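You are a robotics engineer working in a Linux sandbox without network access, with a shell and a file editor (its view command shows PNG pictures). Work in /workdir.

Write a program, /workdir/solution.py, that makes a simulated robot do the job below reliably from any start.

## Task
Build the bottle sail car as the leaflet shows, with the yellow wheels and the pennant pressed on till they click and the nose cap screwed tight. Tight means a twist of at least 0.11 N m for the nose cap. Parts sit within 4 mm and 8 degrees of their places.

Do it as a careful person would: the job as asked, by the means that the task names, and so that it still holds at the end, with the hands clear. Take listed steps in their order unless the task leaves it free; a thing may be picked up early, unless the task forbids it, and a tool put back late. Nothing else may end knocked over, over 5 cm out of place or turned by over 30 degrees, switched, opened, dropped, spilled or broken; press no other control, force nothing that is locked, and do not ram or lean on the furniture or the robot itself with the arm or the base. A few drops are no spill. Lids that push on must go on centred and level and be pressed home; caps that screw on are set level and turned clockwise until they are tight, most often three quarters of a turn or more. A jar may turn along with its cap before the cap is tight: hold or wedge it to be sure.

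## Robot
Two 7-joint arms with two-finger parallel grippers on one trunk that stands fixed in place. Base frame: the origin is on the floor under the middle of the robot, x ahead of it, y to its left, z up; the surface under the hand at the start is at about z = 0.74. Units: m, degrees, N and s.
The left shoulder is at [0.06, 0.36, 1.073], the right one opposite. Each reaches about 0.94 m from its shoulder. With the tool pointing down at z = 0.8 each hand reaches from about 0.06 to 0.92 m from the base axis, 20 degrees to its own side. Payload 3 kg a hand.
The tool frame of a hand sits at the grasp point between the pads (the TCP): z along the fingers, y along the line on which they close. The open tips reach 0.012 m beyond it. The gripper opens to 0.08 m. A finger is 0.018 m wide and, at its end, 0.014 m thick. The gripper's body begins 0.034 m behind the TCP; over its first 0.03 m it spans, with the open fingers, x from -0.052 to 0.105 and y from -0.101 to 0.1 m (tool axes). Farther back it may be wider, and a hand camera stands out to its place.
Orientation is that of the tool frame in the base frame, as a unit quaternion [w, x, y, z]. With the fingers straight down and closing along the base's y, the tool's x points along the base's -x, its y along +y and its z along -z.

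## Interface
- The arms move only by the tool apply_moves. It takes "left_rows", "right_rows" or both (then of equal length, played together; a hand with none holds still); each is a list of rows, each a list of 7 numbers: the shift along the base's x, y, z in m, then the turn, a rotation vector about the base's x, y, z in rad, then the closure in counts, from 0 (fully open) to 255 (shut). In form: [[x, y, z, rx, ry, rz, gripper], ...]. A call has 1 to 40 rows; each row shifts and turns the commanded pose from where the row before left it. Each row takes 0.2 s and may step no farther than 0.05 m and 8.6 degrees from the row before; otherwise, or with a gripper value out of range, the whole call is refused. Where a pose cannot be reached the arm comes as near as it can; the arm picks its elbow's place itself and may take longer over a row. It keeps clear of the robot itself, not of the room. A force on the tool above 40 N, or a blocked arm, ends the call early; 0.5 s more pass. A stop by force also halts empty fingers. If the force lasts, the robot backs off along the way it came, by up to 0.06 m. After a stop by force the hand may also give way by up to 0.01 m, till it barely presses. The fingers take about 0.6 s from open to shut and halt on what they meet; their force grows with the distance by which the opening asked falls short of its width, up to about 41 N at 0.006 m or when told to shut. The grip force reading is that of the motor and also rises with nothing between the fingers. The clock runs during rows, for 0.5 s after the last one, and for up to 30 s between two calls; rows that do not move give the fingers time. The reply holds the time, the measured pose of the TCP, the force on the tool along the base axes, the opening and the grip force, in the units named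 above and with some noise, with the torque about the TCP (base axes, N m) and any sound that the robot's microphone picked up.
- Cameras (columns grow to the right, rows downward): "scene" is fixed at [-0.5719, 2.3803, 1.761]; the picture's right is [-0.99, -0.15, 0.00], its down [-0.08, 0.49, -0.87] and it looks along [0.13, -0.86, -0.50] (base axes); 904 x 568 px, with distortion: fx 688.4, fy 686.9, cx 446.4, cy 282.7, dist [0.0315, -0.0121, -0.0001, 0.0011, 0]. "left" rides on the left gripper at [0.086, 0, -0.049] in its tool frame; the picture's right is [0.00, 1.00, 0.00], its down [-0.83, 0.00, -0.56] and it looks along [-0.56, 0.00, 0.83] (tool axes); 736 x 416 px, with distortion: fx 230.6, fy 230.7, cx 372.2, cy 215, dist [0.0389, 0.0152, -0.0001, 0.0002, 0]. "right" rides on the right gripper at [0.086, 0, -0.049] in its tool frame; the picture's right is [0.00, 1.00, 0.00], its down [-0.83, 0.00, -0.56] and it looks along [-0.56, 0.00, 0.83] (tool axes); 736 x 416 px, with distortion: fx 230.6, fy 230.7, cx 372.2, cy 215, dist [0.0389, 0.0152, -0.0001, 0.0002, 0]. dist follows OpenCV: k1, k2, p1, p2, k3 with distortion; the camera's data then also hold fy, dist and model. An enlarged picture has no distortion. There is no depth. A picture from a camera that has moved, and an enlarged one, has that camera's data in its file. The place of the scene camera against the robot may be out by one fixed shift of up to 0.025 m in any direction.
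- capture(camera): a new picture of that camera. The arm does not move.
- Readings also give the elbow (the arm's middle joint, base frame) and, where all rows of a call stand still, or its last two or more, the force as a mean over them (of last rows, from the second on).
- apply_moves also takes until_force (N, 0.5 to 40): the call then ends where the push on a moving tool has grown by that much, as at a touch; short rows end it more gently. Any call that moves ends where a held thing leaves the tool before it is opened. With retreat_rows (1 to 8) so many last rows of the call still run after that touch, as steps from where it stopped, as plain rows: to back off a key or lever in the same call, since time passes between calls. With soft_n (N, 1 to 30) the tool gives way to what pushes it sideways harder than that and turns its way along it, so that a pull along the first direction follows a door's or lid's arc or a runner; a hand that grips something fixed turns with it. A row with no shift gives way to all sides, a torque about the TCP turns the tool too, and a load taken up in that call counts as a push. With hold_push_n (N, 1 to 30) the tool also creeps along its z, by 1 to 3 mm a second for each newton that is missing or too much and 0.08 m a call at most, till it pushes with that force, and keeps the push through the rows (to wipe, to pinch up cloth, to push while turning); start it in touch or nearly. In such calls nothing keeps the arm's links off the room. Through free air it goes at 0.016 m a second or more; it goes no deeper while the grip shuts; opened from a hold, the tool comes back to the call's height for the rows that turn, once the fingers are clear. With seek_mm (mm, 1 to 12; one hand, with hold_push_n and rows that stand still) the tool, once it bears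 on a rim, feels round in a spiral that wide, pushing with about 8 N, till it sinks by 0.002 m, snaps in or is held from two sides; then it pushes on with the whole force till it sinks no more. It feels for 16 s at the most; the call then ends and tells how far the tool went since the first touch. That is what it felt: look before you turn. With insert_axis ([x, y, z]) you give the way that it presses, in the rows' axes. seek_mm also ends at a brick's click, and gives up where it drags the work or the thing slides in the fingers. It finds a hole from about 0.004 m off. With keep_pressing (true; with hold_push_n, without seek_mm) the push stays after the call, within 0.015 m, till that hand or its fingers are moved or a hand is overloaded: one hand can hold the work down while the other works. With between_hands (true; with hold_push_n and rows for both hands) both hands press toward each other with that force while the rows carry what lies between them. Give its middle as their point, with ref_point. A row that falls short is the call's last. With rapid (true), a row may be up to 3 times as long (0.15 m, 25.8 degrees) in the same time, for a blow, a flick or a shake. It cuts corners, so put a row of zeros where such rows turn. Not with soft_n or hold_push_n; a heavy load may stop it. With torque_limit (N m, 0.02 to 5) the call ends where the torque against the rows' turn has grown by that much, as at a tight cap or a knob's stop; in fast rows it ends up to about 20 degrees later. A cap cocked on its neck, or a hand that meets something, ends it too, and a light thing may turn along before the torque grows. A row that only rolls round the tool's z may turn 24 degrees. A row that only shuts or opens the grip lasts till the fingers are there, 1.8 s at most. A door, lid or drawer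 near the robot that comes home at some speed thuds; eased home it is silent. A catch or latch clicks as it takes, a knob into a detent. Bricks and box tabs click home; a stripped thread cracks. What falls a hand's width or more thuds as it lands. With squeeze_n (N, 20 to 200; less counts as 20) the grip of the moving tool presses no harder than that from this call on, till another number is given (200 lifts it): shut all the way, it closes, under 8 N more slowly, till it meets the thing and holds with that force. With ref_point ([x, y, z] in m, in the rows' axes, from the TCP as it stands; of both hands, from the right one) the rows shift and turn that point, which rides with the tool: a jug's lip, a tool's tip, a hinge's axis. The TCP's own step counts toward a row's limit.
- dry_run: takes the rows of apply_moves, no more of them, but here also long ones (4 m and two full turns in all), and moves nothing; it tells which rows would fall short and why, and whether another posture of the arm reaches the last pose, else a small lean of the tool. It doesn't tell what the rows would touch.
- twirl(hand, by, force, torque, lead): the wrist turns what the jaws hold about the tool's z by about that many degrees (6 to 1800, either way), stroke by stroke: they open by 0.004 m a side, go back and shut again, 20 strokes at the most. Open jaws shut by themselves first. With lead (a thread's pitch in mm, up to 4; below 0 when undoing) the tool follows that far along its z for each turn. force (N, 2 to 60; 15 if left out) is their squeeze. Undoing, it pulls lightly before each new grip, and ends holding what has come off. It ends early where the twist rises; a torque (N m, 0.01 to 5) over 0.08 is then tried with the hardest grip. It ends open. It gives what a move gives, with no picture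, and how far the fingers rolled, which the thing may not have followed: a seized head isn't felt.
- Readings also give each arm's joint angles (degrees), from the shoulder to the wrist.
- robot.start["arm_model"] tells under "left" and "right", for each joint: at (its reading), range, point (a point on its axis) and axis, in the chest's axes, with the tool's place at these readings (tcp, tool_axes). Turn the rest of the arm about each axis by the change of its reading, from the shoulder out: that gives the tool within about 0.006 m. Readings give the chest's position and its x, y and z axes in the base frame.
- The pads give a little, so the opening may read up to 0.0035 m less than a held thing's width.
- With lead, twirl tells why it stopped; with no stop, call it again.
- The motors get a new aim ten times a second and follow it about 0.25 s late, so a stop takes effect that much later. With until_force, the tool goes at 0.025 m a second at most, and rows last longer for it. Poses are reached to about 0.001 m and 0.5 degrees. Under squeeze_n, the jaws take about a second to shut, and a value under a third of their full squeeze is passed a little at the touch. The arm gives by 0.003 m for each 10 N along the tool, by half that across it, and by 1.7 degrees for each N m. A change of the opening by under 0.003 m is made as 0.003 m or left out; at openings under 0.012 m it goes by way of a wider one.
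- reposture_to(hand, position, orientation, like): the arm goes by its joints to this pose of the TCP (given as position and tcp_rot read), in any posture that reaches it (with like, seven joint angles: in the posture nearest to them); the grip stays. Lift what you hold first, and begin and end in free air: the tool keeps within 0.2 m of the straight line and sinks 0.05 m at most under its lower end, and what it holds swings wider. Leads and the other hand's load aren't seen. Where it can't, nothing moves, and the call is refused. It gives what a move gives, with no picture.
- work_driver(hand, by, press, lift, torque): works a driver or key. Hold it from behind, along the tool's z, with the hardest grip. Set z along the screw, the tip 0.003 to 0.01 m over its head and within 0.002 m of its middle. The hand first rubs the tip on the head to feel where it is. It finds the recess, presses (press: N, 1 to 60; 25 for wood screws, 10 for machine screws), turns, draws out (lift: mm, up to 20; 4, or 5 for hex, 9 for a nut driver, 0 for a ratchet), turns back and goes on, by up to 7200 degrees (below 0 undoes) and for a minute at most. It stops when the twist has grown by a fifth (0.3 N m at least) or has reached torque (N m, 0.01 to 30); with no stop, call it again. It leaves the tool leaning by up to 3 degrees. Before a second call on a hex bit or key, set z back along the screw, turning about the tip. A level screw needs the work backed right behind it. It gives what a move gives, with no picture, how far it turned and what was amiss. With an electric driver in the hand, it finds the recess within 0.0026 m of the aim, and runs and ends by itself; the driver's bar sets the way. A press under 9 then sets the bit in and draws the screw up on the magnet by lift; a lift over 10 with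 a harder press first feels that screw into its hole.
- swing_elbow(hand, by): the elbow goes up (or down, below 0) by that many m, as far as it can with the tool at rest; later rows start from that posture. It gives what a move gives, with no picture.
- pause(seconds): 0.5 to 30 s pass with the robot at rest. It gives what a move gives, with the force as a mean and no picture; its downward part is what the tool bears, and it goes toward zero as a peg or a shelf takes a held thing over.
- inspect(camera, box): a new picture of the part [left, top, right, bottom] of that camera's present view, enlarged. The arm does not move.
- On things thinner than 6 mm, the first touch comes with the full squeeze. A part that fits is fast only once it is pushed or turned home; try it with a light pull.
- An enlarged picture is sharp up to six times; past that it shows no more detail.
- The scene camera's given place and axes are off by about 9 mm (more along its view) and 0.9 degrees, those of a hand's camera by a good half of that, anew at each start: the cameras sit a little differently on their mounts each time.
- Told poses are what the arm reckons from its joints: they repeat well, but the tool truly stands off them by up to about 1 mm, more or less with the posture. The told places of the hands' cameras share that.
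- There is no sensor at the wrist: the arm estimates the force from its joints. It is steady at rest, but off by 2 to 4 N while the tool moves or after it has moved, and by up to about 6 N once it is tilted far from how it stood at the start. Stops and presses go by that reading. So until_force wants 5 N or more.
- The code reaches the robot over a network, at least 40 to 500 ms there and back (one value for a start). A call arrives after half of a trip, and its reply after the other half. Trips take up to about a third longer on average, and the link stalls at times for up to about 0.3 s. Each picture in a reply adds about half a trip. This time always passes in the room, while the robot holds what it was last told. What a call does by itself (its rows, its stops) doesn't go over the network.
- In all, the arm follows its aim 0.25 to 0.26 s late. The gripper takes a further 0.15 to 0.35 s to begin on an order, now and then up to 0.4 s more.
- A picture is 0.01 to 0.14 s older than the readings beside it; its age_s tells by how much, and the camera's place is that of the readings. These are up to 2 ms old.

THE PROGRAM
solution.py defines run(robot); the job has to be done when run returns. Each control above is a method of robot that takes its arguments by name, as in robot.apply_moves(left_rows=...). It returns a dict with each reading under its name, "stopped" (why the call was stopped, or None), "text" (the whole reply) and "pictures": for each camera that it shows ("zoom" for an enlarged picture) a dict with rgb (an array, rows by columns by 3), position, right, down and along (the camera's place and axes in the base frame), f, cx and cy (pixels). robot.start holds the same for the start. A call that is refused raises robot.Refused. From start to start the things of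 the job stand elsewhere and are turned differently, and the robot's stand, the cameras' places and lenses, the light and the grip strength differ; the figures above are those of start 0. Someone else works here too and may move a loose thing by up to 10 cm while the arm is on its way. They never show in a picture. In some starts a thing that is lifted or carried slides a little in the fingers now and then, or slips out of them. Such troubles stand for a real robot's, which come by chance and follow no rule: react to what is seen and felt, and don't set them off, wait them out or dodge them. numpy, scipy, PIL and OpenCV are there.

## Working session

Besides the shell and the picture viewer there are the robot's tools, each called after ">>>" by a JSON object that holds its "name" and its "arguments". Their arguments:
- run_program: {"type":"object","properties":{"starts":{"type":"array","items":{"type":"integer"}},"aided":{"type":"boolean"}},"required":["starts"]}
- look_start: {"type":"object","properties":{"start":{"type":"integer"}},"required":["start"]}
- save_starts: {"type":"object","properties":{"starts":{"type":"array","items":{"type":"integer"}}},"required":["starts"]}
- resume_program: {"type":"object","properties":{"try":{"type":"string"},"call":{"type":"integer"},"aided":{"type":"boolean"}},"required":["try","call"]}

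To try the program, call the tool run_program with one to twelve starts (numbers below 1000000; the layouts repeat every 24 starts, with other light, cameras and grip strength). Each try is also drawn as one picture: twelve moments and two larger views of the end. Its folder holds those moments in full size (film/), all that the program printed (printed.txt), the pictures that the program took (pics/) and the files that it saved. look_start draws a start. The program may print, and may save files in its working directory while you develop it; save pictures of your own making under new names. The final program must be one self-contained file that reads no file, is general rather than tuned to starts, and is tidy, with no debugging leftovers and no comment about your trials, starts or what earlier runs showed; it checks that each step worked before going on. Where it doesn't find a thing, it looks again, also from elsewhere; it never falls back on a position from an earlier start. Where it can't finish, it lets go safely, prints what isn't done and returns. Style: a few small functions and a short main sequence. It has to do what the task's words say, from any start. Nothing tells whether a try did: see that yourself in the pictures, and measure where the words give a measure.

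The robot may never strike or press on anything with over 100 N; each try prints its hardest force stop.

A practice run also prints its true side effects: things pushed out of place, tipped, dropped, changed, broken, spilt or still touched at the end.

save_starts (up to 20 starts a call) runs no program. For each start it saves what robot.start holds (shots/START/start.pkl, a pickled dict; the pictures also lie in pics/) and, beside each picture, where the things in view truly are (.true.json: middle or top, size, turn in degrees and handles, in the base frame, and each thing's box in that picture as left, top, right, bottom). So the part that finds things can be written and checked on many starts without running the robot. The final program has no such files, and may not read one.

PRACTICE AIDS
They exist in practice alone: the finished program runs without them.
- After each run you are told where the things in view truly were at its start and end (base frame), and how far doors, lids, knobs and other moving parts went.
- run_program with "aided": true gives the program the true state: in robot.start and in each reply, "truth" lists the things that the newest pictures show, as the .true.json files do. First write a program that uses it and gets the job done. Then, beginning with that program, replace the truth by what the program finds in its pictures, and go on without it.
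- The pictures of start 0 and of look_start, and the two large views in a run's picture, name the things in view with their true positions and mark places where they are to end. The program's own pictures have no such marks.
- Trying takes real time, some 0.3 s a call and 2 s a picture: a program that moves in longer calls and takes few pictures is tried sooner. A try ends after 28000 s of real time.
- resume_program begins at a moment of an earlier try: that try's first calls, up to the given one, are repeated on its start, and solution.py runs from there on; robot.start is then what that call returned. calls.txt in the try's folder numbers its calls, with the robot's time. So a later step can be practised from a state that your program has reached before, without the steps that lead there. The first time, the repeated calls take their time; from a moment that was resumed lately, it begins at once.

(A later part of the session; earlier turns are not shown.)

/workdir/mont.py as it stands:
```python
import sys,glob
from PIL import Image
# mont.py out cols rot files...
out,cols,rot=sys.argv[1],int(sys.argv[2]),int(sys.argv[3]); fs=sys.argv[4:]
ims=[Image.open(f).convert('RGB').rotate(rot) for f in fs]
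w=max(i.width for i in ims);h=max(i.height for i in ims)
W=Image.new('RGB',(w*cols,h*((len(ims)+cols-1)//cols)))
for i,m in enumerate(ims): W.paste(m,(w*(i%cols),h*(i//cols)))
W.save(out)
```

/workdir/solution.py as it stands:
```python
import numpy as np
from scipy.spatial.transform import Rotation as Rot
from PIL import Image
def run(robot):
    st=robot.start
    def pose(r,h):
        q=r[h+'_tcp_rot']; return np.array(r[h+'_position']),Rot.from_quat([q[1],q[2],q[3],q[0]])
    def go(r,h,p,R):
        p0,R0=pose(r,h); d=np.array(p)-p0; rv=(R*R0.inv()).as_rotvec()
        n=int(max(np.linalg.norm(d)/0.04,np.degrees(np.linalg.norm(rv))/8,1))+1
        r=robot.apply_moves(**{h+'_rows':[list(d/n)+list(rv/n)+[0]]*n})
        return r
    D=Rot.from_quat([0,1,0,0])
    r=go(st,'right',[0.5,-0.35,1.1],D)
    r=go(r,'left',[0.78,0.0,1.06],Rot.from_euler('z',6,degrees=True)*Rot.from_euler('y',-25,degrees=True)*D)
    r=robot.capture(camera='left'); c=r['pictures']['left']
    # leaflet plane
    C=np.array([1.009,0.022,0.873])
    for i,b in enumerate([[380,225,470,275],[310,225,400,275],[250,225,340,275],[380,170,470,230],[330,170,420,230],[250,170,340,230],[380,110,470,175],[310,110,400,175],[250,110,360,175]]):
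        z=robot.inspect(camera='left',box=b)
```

View /tmp/m.png

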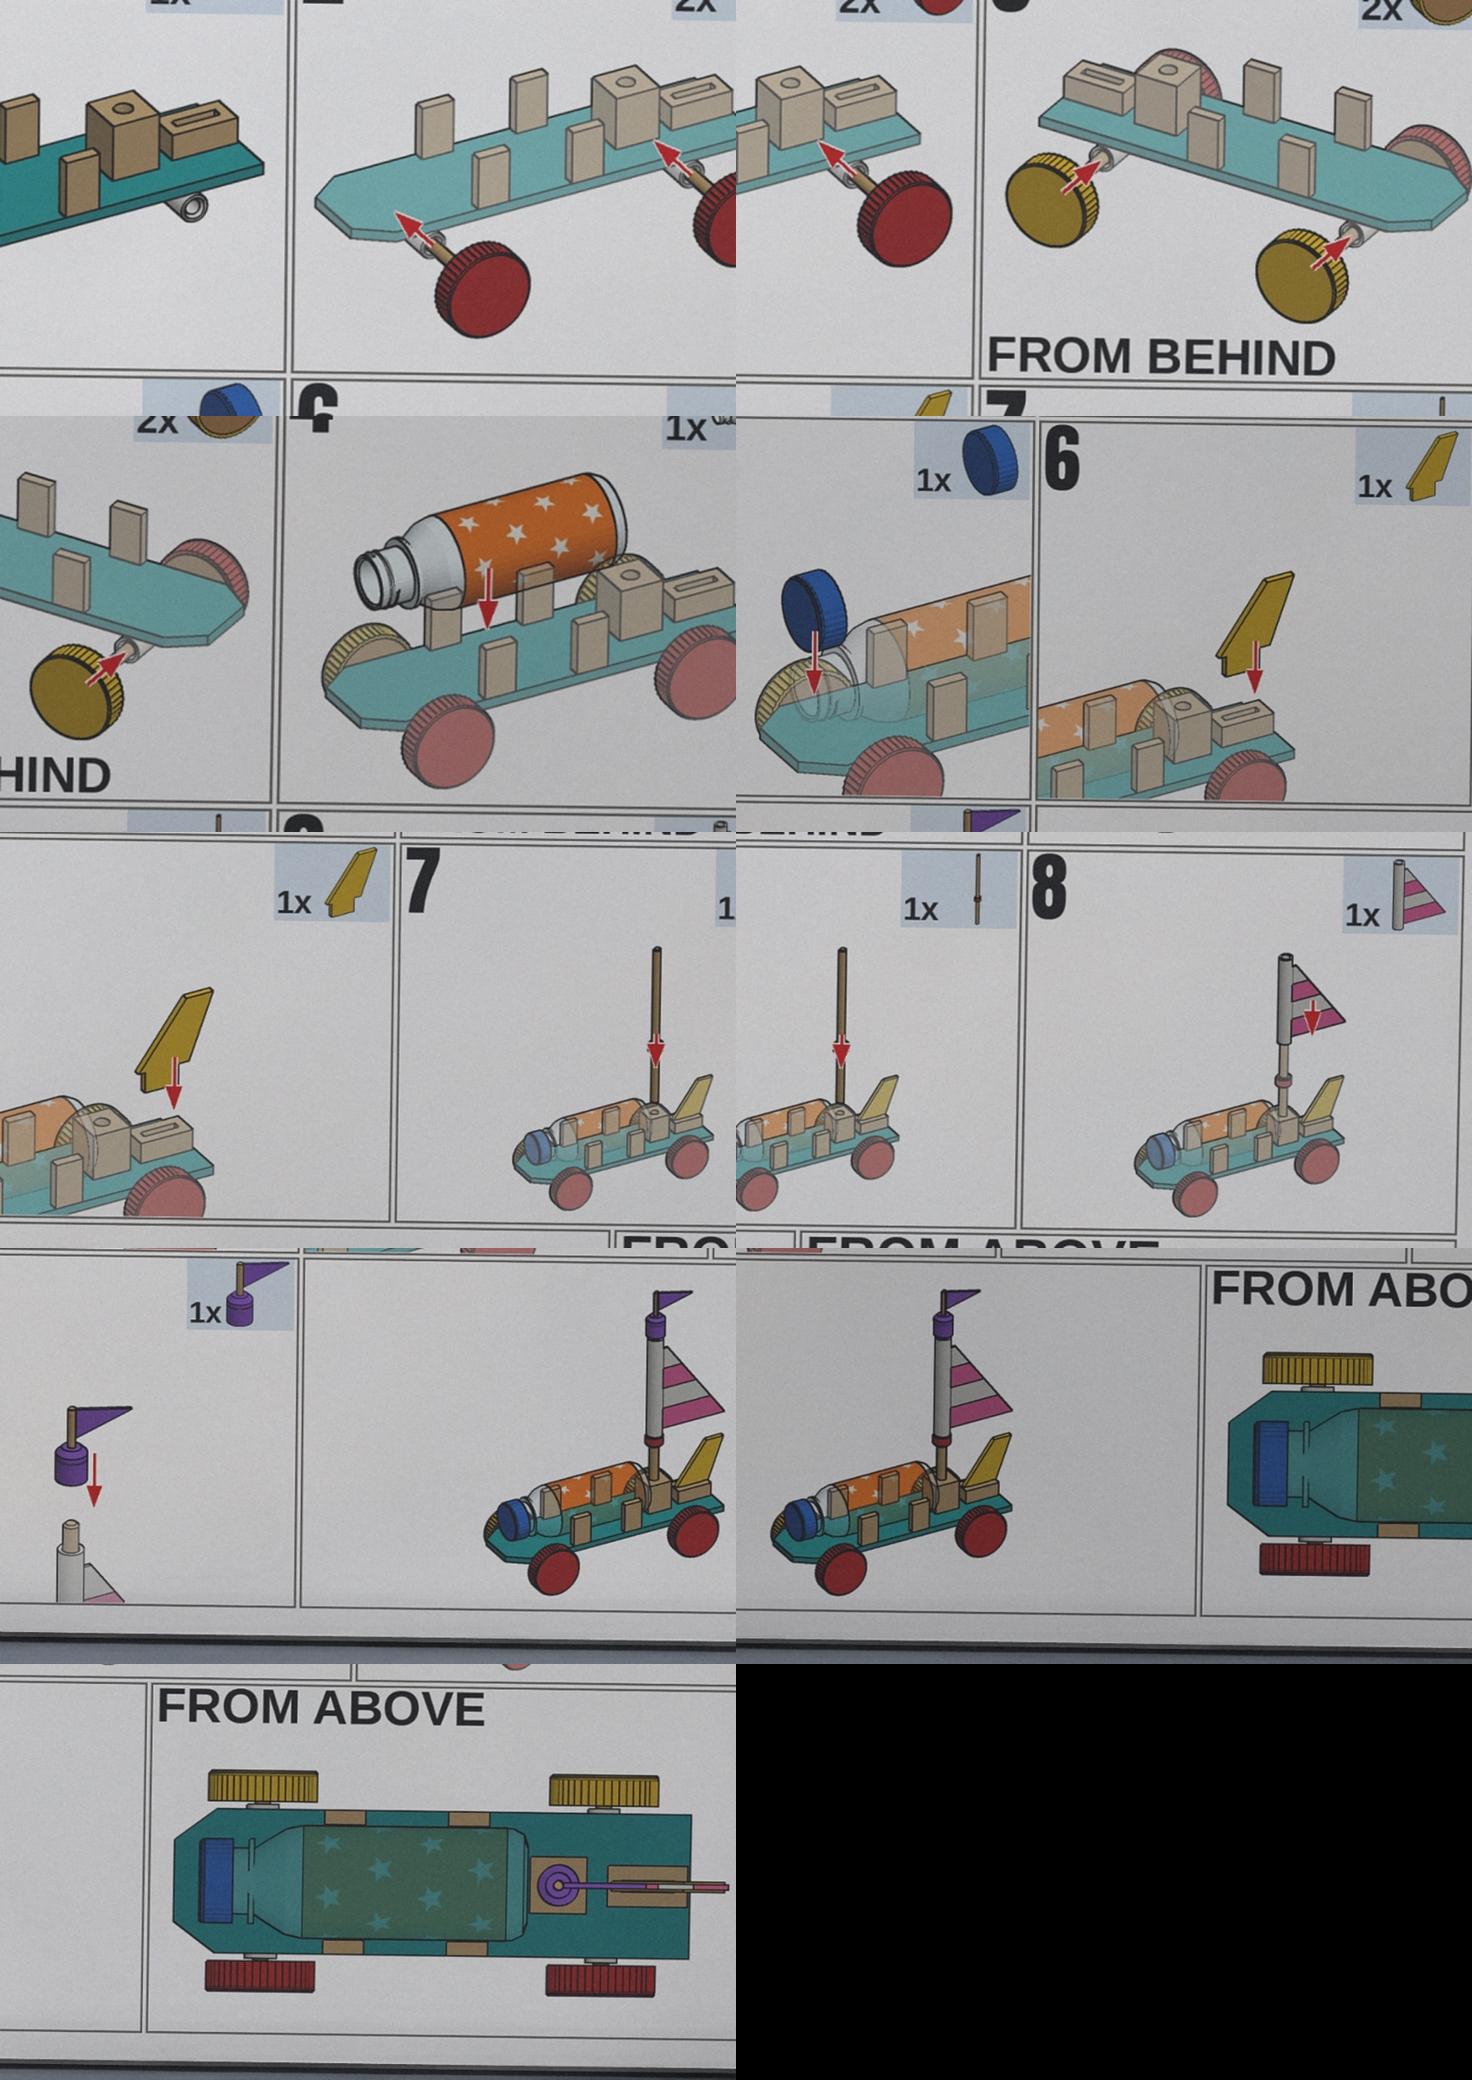

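```bash
cd /workdir; cat > devlib.py <<'E'
import numpy as np
from scipy.spatial.transform import Rotation as Rot
def Rz(a): return Rot.from_euler('z',a,degrees=True)
def Ry(a): return Rot.from_euler('y',a,degrees=True)
def Rx(a): return Rot.from_euler('x',a,degrees=True)
D=Rot.from_quat([0,1,0,0])
class Dev:
    def __init__(s,robot):
        s.robot=robot; s.r=robot.start; s.g={'left':0,'right':0}
    def pose(s,h):
        q=s.r[h+'_tcp_rot']; return np.array(s.r[h+'_position']),Rot.from_quat([q[1],q[2],q[3],q[0]])
    def go(s,h,p,R=None,g=None,step=0.04,**kw):
        p0,R0=s.pose(h)
        if R is None: R=R0
        if g is not None: s.g[h]=g
        d=np.array(p)-p0; rv=(R*R0.inv()).as_rotvec()
        n=int(max(np.linalg.norm(d)/step,np.degrees(np.linalg.norm(rv))/8))+1
        s.r=s.robot.apply_moves(**{h+'_rows':[list(d/n)+list(rv/n)+[s.g[h]]]*n},**kw)
        p1,R1=s.pose(h)
        print(h,'->',np.round(p,4),'err',np.round((p1-p)*1000,1),round(np.degrees((R1*R.inv()).magnitude()),1),'F',s.r[h+'_ft_force'],'w',s.r[h+'_width'],s.r['stopped'],s.r[h+'_joint angles'])
        return s.r
    def zoom(s,h,P,half=70):
        p,R=s.pose(h); c=R.inv().apply(np.array(P)-p)-[0.086,0,-0.049]
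        z=c@[-0.562,0,0.827]; u=372+230.6*c[1]/z; v=215+230.6*(c@[-0.827,0,-0.562])/z
        return s.robot.inspect(camera=h,box=[int(u-half),int(v-half*416/736),int(u+half),int(v+half*416/736)])
    def look(s,h,P,yaw,pitch,dist,half=70):
        "camera at dist from P; seen 15 deg above the picture's middle"
        R=Rz(yaw)*Ry(-pitch)*D
        ray=np.array([-np.sin(np.radians(15)),0,np.cos(np.radians(15))])
        p=np.array(P)-R.apply(ray*dist+[0.086,0,-0.049])
        s.go(h,p,R); return s.zoom(h,P,half)
E
cat > mk.py <<'E'
import sys
src=open('devlib.py').read()+open(sys.argv[1]).read()
open('solution.py','w').write(src)
E
cat > e1.py <<'E'
def run(robot):
    d=Dev(robot)
    C=np.array([0.685,0.002,0.762]); ax=Rz(-112).apply([1,0,0])
    d.go('right',[0.5,-0.4,1.1])
    d.go('left',[0.68,0.15,1.05])
    d.look('left',C,-22,-15,0.22,130)
    d.look('left',C+ax*0.07,-22,-15,0.2,65)
    d.look('left',C+ax*0.07,-22,25,0.2,65)
    d.look('left',C-ax*0.06,-22,10,0.25,65)
    d.go('left',[0.68,0.3,1.0],D)
    d.look('left',[0.682,0.32,0.77],-8,-15,0.2,110)
    d.look('left',[0.805,0.30,0.77],-8,20,0.18,90)
    d.look('left',[0.682,0.32,0.77],-98,25,0.2,90)
    d.look('left',[0.805,0.30,0.77],-98,25,0.2,65)
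    d.go('left',[0.6,0.3,1.05],D)
    d.look('right',[0.623,-0.356,0.774],3,25,0.18,70)
    d.go('right',[0.6,-0.25,1.0],D)
    d.look('right',[0.733,-0.253,0.794],3,25,0.22,110)
    d.look('right',[0.752,-0.371,0.79],3,25,0.27,110)
    d.go('right',[0.55,-0.15,1.0],D)
    d.look('right',[0.543,-0.118,0.745],0,-15,0.15,65)
    d.look('right',[0.543,-0.118,0.745],90,10,0.15,65)
    d.go('right',[0.55,-0.1,1.0],D)
    d.look('right',[0.547,0.1,0.82],70,35,0.25,130)
    d.look('right',[0.555,0.021,0.746],70,20,0.25,65)
E
python3 mk.py e1.py
```

```text
(no output)
```

>>> {"name": "run_program", "arguments": {"starts": [1]}}

```text
start 1: the program ran to its end; ended at 58 s after 37 calls; force stops 0; side effects: none; picture: runs/005_start1/film.png
truly, at the start (base frame, m): car chassis middle [0.685, 0.002, 0.762], turned -112.0 degrees; wheel axle middle [0.688, 0.356, 0.77], turned -98.0 degrees; wheel axle middle [0.677, 0.282, 0.77], turned -98.0 degrees; body bottle middle [0.547, 0.1, 0.802], turned -83.0 degrees; sail mast middle [0.752, -0.371, 0.837], turned -87.0 degrees; striped sail middle [0.733, -0.253, 0.794], turned -87.0 degrees; tail fin middle [0.623, -0.356, 0.774], turned -87.0 degrees; cap wheel middle [0.81, 0.34, 0.77], turned -98.0 degrees; cap wheel middle [0.799, 0.266, 0.77], turned -98.0 degrees; nose cap middle [0.555, 0.021, 0.746], turned 124.0 degrees; mast pennant middle [0.543, -0.118, 0.745], turned 3.0 degrees; sail car first parts board middle [0.73, 0.274, 0.756], turned -98.0 degrees; sail car second parts board middle [0.675, -0.295, 0.757], turned -87.0 degrees; leaflet middle [1.009, 0.022, 0.873], turned -84.0 degrees
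truly, at the end (base frame, m): car chassis middle [0.685, 0.002, 0.762], turned -112.0 degrees; wheel axle middle [0.688, 0.356, 0.77], turned -98.0 degrees; wheel axle middle [0.677, 0.282, 0.77], turned -98.0 degrees; body bottle middle [0.547, 0.1, 0.802], turned -83.0 degrees; sail mast middle [0.752, -0.371, 0.837], turned -87.0 degrees; striped sail middle [0.733, -0.253, 0.794], turned -87.0 degrees; cap wheel middle [0.81, 0.34, 0.77], turned -98.0 degrees; cap wheel middle [0.799, 0.266, 0.77], turned -98.0 degrees; nose cap middle [0.555, 0.021, 0.746], turned 124.0 degrees; mast pennant middle [0.543, -0.118, 0.745], turned 3.0 degrees; sail car first parts board middle [0.73, 0.274, 0.756], turned -98.0 degrees; sail car second parts board middle [0.675, -0.295, 0.757], turned -87.0 degrees
2]
left -> [ 0.724  -0.0893  0.8924] err [ 10.  101.2  48.3] 6.0 F [-0.8, -2.2, -1.1] w 0.08 None [23.9, 64.8, 8.6, 33.6, -5.7, 93.2, 11.3]
left -> [ 0.631  -0.0517  0.9071] err [-0.1  0.1 -0.2] 0.3 F [-0.3, -1.6, 1.2] w 0.08 None [33.6, 30.5, 1.5, 109.2, -21.2, 17.1, 31.7]
left -> [0.6959 0.0623 0.9553] err [-0.8  0.2 -0.2] 0.3 F [1.1, -1.2, 0.5] w 0.08 None [16.2, 28.9, 10.2, 98.9, -7.8, 42.7, 7.8]
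left -> [0.68 0.3  1.  ] err [ 0.5 -2.   0.2] 0.4 F [-0.1, -1.3, -0.1] w 0.08 None [3.3, 16.9, 2.6, 106.8, -1.3, 56.5, 6.7]
left -> [0.7517 0.3102 0.9004] err [ 0.8  0.6 -0.9] 0.3 F [-0.3, 0.5, -1.6] w 0.08 None [2.4, 46.5, 2.7, 71.7, -2.7, 77.1, -2.3]
left -> [0.7994 0.3008 0.9008] err [-1.1  1.   0.6] 0.4 F [-0.3, -1.1, 0.7] w 0.08 None [1.2, 36.9, 3.6, 97.5, -2.3, 25.8, -2.5]
left -> [0.6862 0.3496 0.9151] err [ 0.1 -0.3  0.5] 0.4 F [-0.8, -0.8, 0.5] w 0.08 None [-42.9, 35.3, 43.1, 105.5, 1.6, 53.0, -103.7]
left -> [0.8092 0.3296 0.9151] err [ 0.  -0.  -0.7] 0.2 F [-1.4, -2.6, 0.6] w 0.08 None [-25.5, 56.2, 36.2, 66.4, -5.0, 68.1, -97.8]
left -> [0.6  0.3  1.05] err [ 0.   0.1 -0.2] 0.5 F [0.3, -1.5, -0.8] w 0.08 None [-19.4, 0.6, 25.8, 121.1, -0.5, 58.5, 7.0]
right -> [ 0.606  -0.3569  0.9038] err [0.1 0.2 0.6] 0.2 F [-1.4, -0.5, 0.0] w 0.08 None [0.6, 11.1, 1.5, 143.5, 11.5, 0.6, -12.3]
right -> [ 0.6  -0.25  1.  ] err [ 1.3 -1.5 -0.8] 0.3 F [-1.2, 0.1, -1.7] w 0.08 None [16.3, 5.4, -5.1, 123.1, 0.9, 51.5, 10.5]
right -> [ 0.6903 -0.2552  0.9545] err [-1.  1.  1.] 0.1 F [-1.4, -1.7, -0.4] w 0.08 None [16.1, 16.2, -6.8, 125.1, -4.8, 13.9, 11.6]
right -> [ 0.6772 -0.3749  0.9888] err [-0.  -0.3 -1.3] 0.2 F [-0.3, 0.4, -2.6] w 0.08 None [1.3, 9.6, -2.4, 128.9, 7.6, 16.5, -10.7]
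right -> [ 0.55 -0.15  1.  ] err [-0.3  0.   0.4] 0.2 F [0.0, 0.5, -0.9] w 0.08 None [17.4, 2.3, 5.9, 126.8, -0.3, 51.0, 23.5]
right -> [ 0.6134 -0.118   0.8254] err [ 0.8  0.3 -0.1] 0.2 F [0.5, -1.6, -1.3] w 0.08 None [16.7, 36.2, 6.2, 102.5, 2.3, 55.4, 20.5]
right -> [ 0.543  -0.0882  0.8476] err [-0.3  1.3  0.4] 0.1 F [0.0, -0.9, -1.5] w 0.08 None [-2.0, 23.7, 29.1, 129.7, -5.1, 25.3, -60.8]
right -> [ 0.55 -0.1   1.  ] err [-0.5 -0.6  0.3] 0.4 F [-1.6, -0.6, -2.3] w 0.08 None [10.9, 5.8, 17.2, 122.7, -2.1, 51.6, 29.7]
right -> [0.5152 0.0126 0.9899] err [0.8 0.3 0.8] 0.6 F [-2.8, -3.1, -2.9] w 0.08 None [8.3, 6.3, 32.5, 133.0, 51.0, 16.6, -76.5]
right -> [ 0.5393 -0.0221  0.9342] err [-0.   0.3  0.6] 0.6 F [-2.3, 0.0, -0.7] w 0.08 None [13.3, 13.2, 21.3, 129.7, 18.9, 23.4, -53.3]
```

```bash
cd /workdir; R=$(ls -d runs/* | tail -1); cat $R/printed.txt | cut -c1-150; python3 mont.py /tmp/m.png 2 180 $(ls $R/pics/*zoom.png | head -8);  python3 mont.py /tmp/m2.png 2 180 $(ls $R/pics/*zoom.png | tail -n +9)
```

```text
right -> [ 0.5 -0.4  1.1] err [-0.1 -0.2  0.4] 0.2 F [-1.5, 0.9, -1.4] w 0.08 None [-1.4, -19.7, -3.6, 135.2, -1.2, 64.4, -4.3]
left -> [0.68 0.15 1.05] err [ 0.1 -0.4 -0.7] 0.2 F [0.9, 0.0, -1.1] w 0.08 None [13.9, 19.8, 5.6, 95.1, -2.2, 65.4, 20.2]
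left -> [ 0.7503 -0.0244  0.9124] err [-15.7  37.1  29.2] 5.9 F [0.5, -1.5, -1.2] w 0.08 None [23.9, 65.3, 8.5, 32.6, -5.7, 93.7, 11.2]
left -> [ 0.724  -0.0893  0.8924] err [ 10.  101.2  48.3] 6.0 F [-0.8, -2.2, -1.1] w 0.08 None [23.9, 64.8, 8.6, 33.6, -5.7, 93.2, 11.3]
left -> [ 0.631  -0.0517  0.9071] err [-0.1  0.1 -0.2] 0.3 F [-0.3, -1.6, 1.2] w 0.08 None [33.6, 30.5, 1.5, 109.2, -21.2, 17.1, 31.7]
left -> [0.6959 0.0623 0.9553] err [-0.8  0.2 -0.2] 0.3 F [1.1, -1.2, 0.5] w 0.08 None [16.2, 28.9, 10.2, 98.9, -7.8, 42.7, 7.8]
left -> [0.68 0.3  1.  ] err [ 0.5 -2.   0.2] 0.4 F [-0.1, -1.3, -0.1] w 0.08 None [3.3, 16.9, 2.6, 106.8, -1.3, 56.5, 6.7]
left -> [0.7517 0.3102 0.9004] err [ 0.8  0.6 -0.9] 0.3 F [-0.3, 0.5, -1.6] w 0.08 None [2.4, 46.5, 2.7, 71.7, -2.7, 77.1, -2.3]
left -> [0.7994 0.3008 0.9008] err [-1.1  1.   0.6] 0.4 F [-0.3, -1.1, 0.7] w 0.08 None [1.2, 36.9, 3.6, 97.5, -2.3, 25.8, -2.5]
left -> [0.6862 0.3496 0.9151] err [ 0.1 -0.3  0.5] 0.4 F [-0.8, -0.8, 0.5] w 0.08 None [-42.9, 35.3, 43.1, 105.5, 1.6, 53.0, -103.7]
left -> [0.8092 0.3296 0.9151] err [ 0.  -0.  -0.7] 0.2 F [-1.4, -2.6, 0.6] w 0.08 None [-25.5, 56.2, 36.2, 66.4, -5.0, 68.1, -97.8]
left -> [0.6  0.3  1.05] err [ 0.   0.1 -0.2] 0.5 F [0.3, -1.5, -0.8] w 0.08 None [-19.4, 0.6, 25.8, 121.1, -0.5, 58.5, 7.0]
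right -> [ 0.606  -0.3569  0.9038] err [0.1 0.2 0.6] 0.2 F [-1.4, -0.5, 0.0] w 0.08 None [0.6, 11.1, 1.5, 143.5, 11.5, 0.6, -12.3]
right -> [ 0.6  -0.25  1.  ] err [ 1.3 -1.5 -0.8] 0.3 F [-1.2, 0.1, -1.7] w 0.08 None [16.3, 5.4, -5.1, 123.1, 0.9, 51.5, 10.5]
right -> [ 0.6903 -0.2552  0.9545] err [-1.  1.  1.] 0.1 F [-1.4, -1.7, -0.4] w 0.08 None [16.1, 16.2, -6.8, 125.1, -4.8, 13.9, 11.6]
right -> [ 0.6772 -0.3749  0.9888] err [-0.  -0.3 -1.3] 0.2 F [-0.3, 0.4, -2.6] w 0.08 None [1.3, 9.6, -2.4, 128.9, 7.6, 16.5, -10.7]
right -> [ 0.55 -0.15  1.  ] err [-0.3  0.   0.4] 0.2 F [0.0, 0.5, -0.9] w 0.08 None [17.4, 2.3, 5.9, 126.8, -0.3, 51.0, 23.5]
right -> [ 0.6134 -0.118   0.8254] err [ 0.8  0.3 -0.1] 0.2 F [0.5, -1.6, -1.3] w 0.08 None [16.7, 36.2, 6.2, 102.5, 2.3, 55.4, 20.5]
right -> [ 0.543  -0.0882  0.8476] err [-0.3  1.3  0.4] 0.1 F [0.0, -0.9, -1.5] w 0.08 None [-2.0, 23.7, 29.1, 129.7, -5.1, 25.3, -60.8]
right -> [ 0.55 -0.1   1.  ] err [-0.5 -0.6  0.3] 0.4 F [-1.6, -0.6, -2.3] w 0.08 None [10.9, 5.8, 17.2, 122.7, -2.1, 51.6, 29.7]
right -> [0.5152 0.0126 0.9899] err [0.8 0.3 0.8] 0.6 F [-2.8, -3.1, -2.9] w 0.08 None [8.3, 6.3, 32.5, 133.0, 51.0, 16.6, -76.5]
right -> [ 0.5393 -0.0221  0.9342] err [-0.   0.3  0.6] 0.6 F [-2.3, 0.0, -0.7] w 0.08 None [13.3, 13.2, 21.3, 129.7, 18.9, 23.4, -53.3]
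```

View /tmp/m.png

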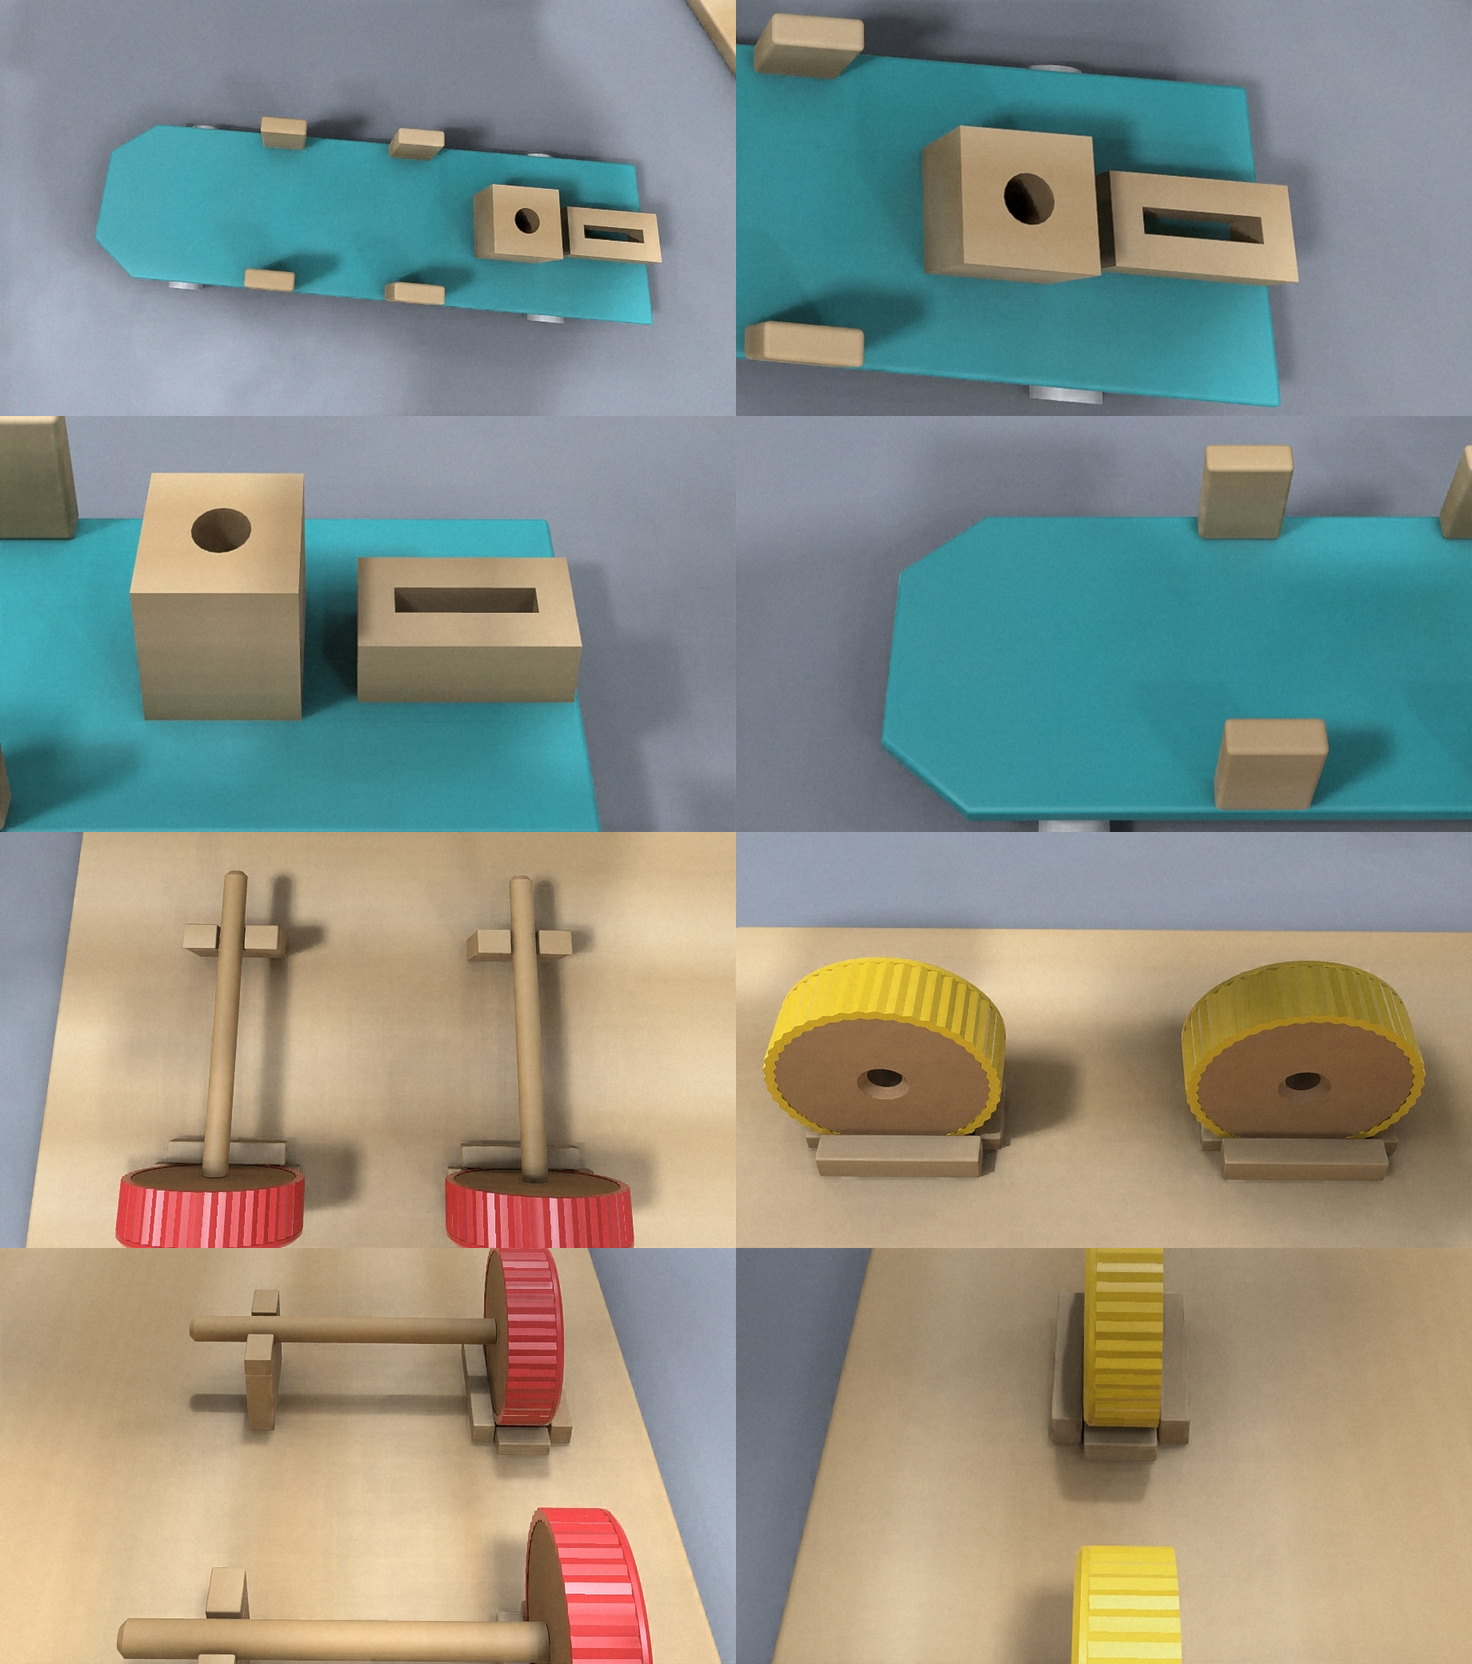

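View /tmp/m2.png

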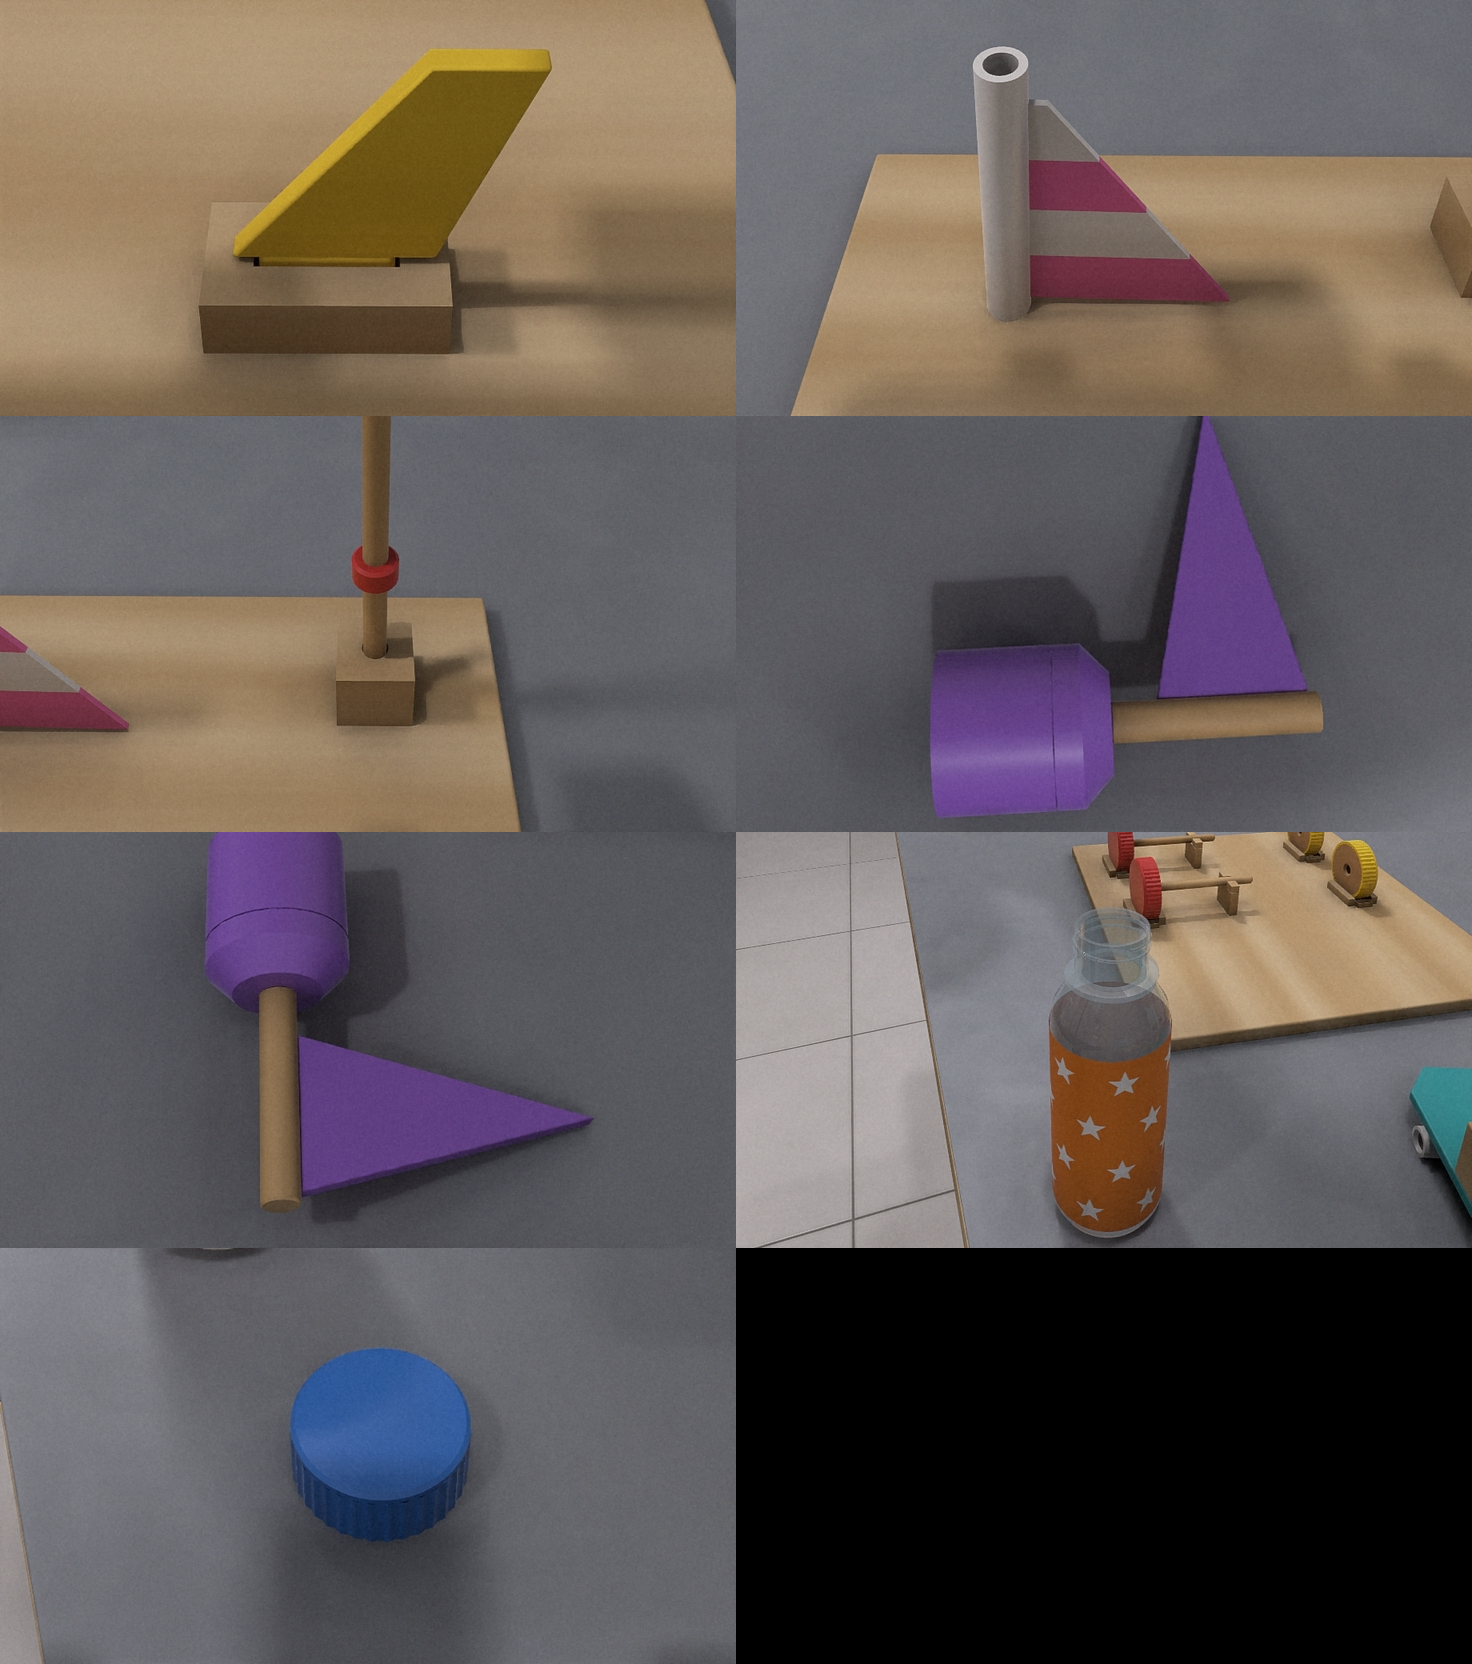

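```bash
cd /workdir; cat > e2.py <<'E'
def frame(z,x):
    z=np.array(z,float); z/=np.linalg.norm(z); x=np.array(x,float); x-=z*(x@z); x/=np.linalg.norm(x)
    return Rot.from_matrix(np.c_[x,np.cross(z,x),z])
def run(robot):
    d=Dev(robot)
    d.go('right',[0.55,-0.2,1.1],D)
    # left camera looks along -y at the right hand
    d.go('left',[0.55,0.2,1.1],D)
    R=Rx(-56)*Rz(-90)*D
    d.go('left',[0.55,0.2,1.1],Rz(-90)*D)
    d.go('left',[0.55,0.15,1.2],R)
    d.zoom('left',[0.55,-0.2,1.2],150)
    d.go('right',[0.55,-0.2,1.1],Rz(90)*D)
    d.zoom('left',[0.55,-0.2,1.2],150)
    d.go('right',[0.55,-0.2,1.1],Rz(170)*D)
    d.zoom('left',[0.55,-0.2,1.2],150)
    d.go('right',[0.55,-0.2,1.1],Rz(90)*D)
    d.go('right',[0.55,-0.15,1.15],Rx(90)*Rz(90)*D)
    d.zoom('left',[0.55,-0.2,1.15],150)
    # how near: both 30 degrees outward, cameras outward
    d.go('right',[0.55,-0.15,1.05],Rx(30)*Rz(90)*D)
    d.go('left',[0.55,0.15,1.05],Rx(-30)*Rz(-90)*D)
    d.go('right',[0.55,-0.04,1.05])
    for y in (0.09,0.07,0.05,0.04,0.03,0.02):
        r=d.go('left',[0.55,y,1.05],until_force=8)
    print(r['text'])
    robot.inspect(camera='scene',box=[150,20,400,170])
E
python3 mk.py e2.py
```

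```text
(no output)
```

>>> {"name": "run_program", "arguments": {"starts": [1]}}

```text
start 1: the program ran to its end; ended at 41 s after 22 calls; force stops 0; side effects: none; picture: runs/006_start1/film.png
truly, at the start (base frame, m): car chassis middle [0.685, 0.002, 0.762], turned -112.0 degrees; wheel axle middle [0.688, 0.356, 0.77], turned -98.0 degrees; wheel axle middle [0.677, 0.282, 0.77], turned -98.0 degrees; body bottle middle [0.547, 0.1, 0.802], turned -83.0 degrees; sail mast middle [0.752, -0.371, 0.837], turned -87.0 degrees; striped sail middle [0.733, -0.253, 0.794], turned -87.0 degrees; tail fin middle [0.623, -0.356, 0.774], turned -87.0 degrees; cap wheel middle [0.81, 0.34, 0.77], turned -98.0 degrees; cap wheel middle [0.799, 0.266, 0.77], turned -98.0 degrees; nose cap middle [0.555, 0.021, 0.746], turned 124.0 degrees; mast pennant middle [0.543, -0.118, 0.745], turned 3.0 degrees; sail car first parts board middle [0.73, 0.274, 0.756], turned -98.0 degrees; sail car second parts board middle [0.675, -0.295, 0.757], turned -87.0 degrees; leaflet middle [1.009, 0.022, 0.873], turned -84.0 degrees
truly, at the end (base frame, m): car chassis middle [0.685, 0.002, 0.762], turned -112.0 degrees; wheel axle middle [0.688, 0.356, 0.77], turned -98.0 degrees; wheel axle middle [0.677, 0.282, 0.77], turned -98.0 degrees; body bottle middle [0.547, 0.1, 0.802], turned -83.0 degrees; sail mast middle [0.752, -0.371, 0.837], turned -87.0 degrees; striped sail middle [0.733, -0.253, 0.794], turned -87.0 degrees; tail fin middle [0.623, -0.356, 0.774], turned -87.0 degrees; cap wheel middle [0.81, 0.34, 0.77], turned -98.0 degrees; cap wheel middle [0.799, 0.266, 0.77], turned -98.0 degrees; nose cap middle [0.555, 0.021, 0.746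], turned 124.0 degrees; mast pennant middle [0.543, -0.118, 0.745], turned 3.0 degrees; sail car second parts board middle [0.675, -0.295, 0.757], turned -87.0 degrees; sail car first parts board middle [0.73, 0.274, 0.756], turned -98.0 degrees
, -1.5, 0.8] w 0.08 None [18.6, -11.4, -10.4, 122.9, 58.0, 70.4, -103.9]
right -> [ 0.55 -0.2   1.1 ] err [-0.4 -0.3  0. ] 0.3 F [0.1, -1.5, -0.3] w 0.08 None [12.2, -6.7, 5.7, 121.9, 0.7, 65.0, -72.5]
right -> [ 0.55 -0.2   1.1 ] err [-0.6  0.1  0.1] 0.2 F [0.6, -0.4, -1.5] w 0.08 None [16.1, -6.7, 1.9, 121.9, 0.4, 65.0, -152.2]
right -> [ 0.55 -0.2   1.1 ] err [ 1.1 -0.1  0.1] 0.3 F [-0.7, -1.3, -1.6] w 0.08 None [12.1, -6.7, 5.8, 122.0, 0.6, 64.5, -72.4]
right -> [ 0.55 -0.15  1.15] err [-0.3  0.2  0.9] 0.0 F [-5.3, -0.8, -6.0] w 0.08 None [12.8, -1.4, -12.2, 131.4, 90.1, 89.3, -130.0]
right -> [ 0.55 -0.15  1.05] err [ 0.3  0.3 -0.1] 0.2 F [-2.4, -0.3, 0.2] w 0.08 None [17.0, -3.9, -0.8, 130.0, 37.6, 51.5, -97.2]
left -> [0.55 0.15 1.05] err [ 0.4 -0.2  0.4] 0.2 F [-1.6, -0.9, 1.9] w 0.08 None [19.5, -3.9, -3.4, 129.9, 37.4, 51.6, -96.9]
right -> [ 0.55 -0.04  1.05] err [0.  0.2 0.2] 0.1 F [-1.8, -1.8, -2.4] w 0.08 None [22.5, 2.4, 5.5, 123.4, 37.4, 45.8, -86.7]
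left -> [0.55 0.09 1.05] err [-0.6 -0.1 -0.4] 0.0 F [-1.6, -1.0, 1.6] w 0.08 None [22.6, -0.9, 0.2, 127.1, 38.0, 48.2, -91.5]
left -> [0.55 0.07 1.05] err [ 0.3 -0.2 -0.6] 0.0 F [0.3, 0.5, -0.2] w 0.08 None [23.6, 0.4, 1.4, 125.6, 38.0, 47.3, -89.6]
left -> [0.55 0.05 1.05] err [-0.1  0.4 -0.2] 0.2 F [-1.3, -1.0, 0.3] w 0.08 None [24.5, 1.7, 2.4, 124.2, 37.7, 46.4, -87.7]
left -> [0.55 0.04 1.05] err [ 0.  -0.5  1. ] 0.1 F [-1.0, -0.3, -1.1] w 0.08 None [25.0, 2.4, 2.9, 123.4, 37.6, 46.0, -86.6]
left -> [0.55 0.03 1.05] err [ 0.2  0.6 -0.3] 0.0 F [0.5, -1.3, -0.1] w 0.08 None [25.4, 3.2, 3.4, 122.6, 37.5, 45.4, -85.9]
left -> [0.55 0.02 1.05] err [ 0.4 -0.1  0.3] 0.0 F [-0.7, -1.9, 0.0] w 0.08 None [25.9, 4.0, 3.9, 121.6, 37.2, 45.1, -84.7]
t: 40.2
left_position: [0.5504, 0.0199, 1.0503]
left_tcp_rot: [0.181, 0.683, 0.684, -0.183]
left_ft_force: [-0.7, -1.9, 0.0]
left_torque: [0.18, 0.02, 0.17]
left_width: 0.08
left_grasp_force: 0.0
left_joint angles: [25.9, 4.0, 3.9, 121.6, 37.2, 45.1, -84.7]
left_elbow: [0.1509, 0.3089, 1.3829]
right_position: [0.5501, -0.0404, 1.0502]
right_tcp_rot: [-0.182, 0.684, -0.683, -0.183]
right_ft_force: [-2.9, -1.2, -1.3]
right_torque: [0.16, -0.17, -0.3]
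right_width: 0.08
right_grasp_force: 0.1
right_joint angles: [22.5, 2.3, 5.5, 123.6, 37.7, 45.7, -87.0]
right_elbow: [0.145, -0.316, 1.3851]
left joints allow a turn about the tool's z of: [120.0, -200.0]
chest position: [0.0001, -0.0, 1.0731]
chest axes: [[1.0, 0.0, 0.0], [0.0, 1.0, -0.0001], [0.0, 0.0001, 1.0]]
```

```bash
cd /workdir; R=$(ls -d runs/* | tail -1);  python3 mont.py /tmp/m.png 2 180 $(ls $R/pics/*zoom.png | head -8)
```

```text
(no output)
```

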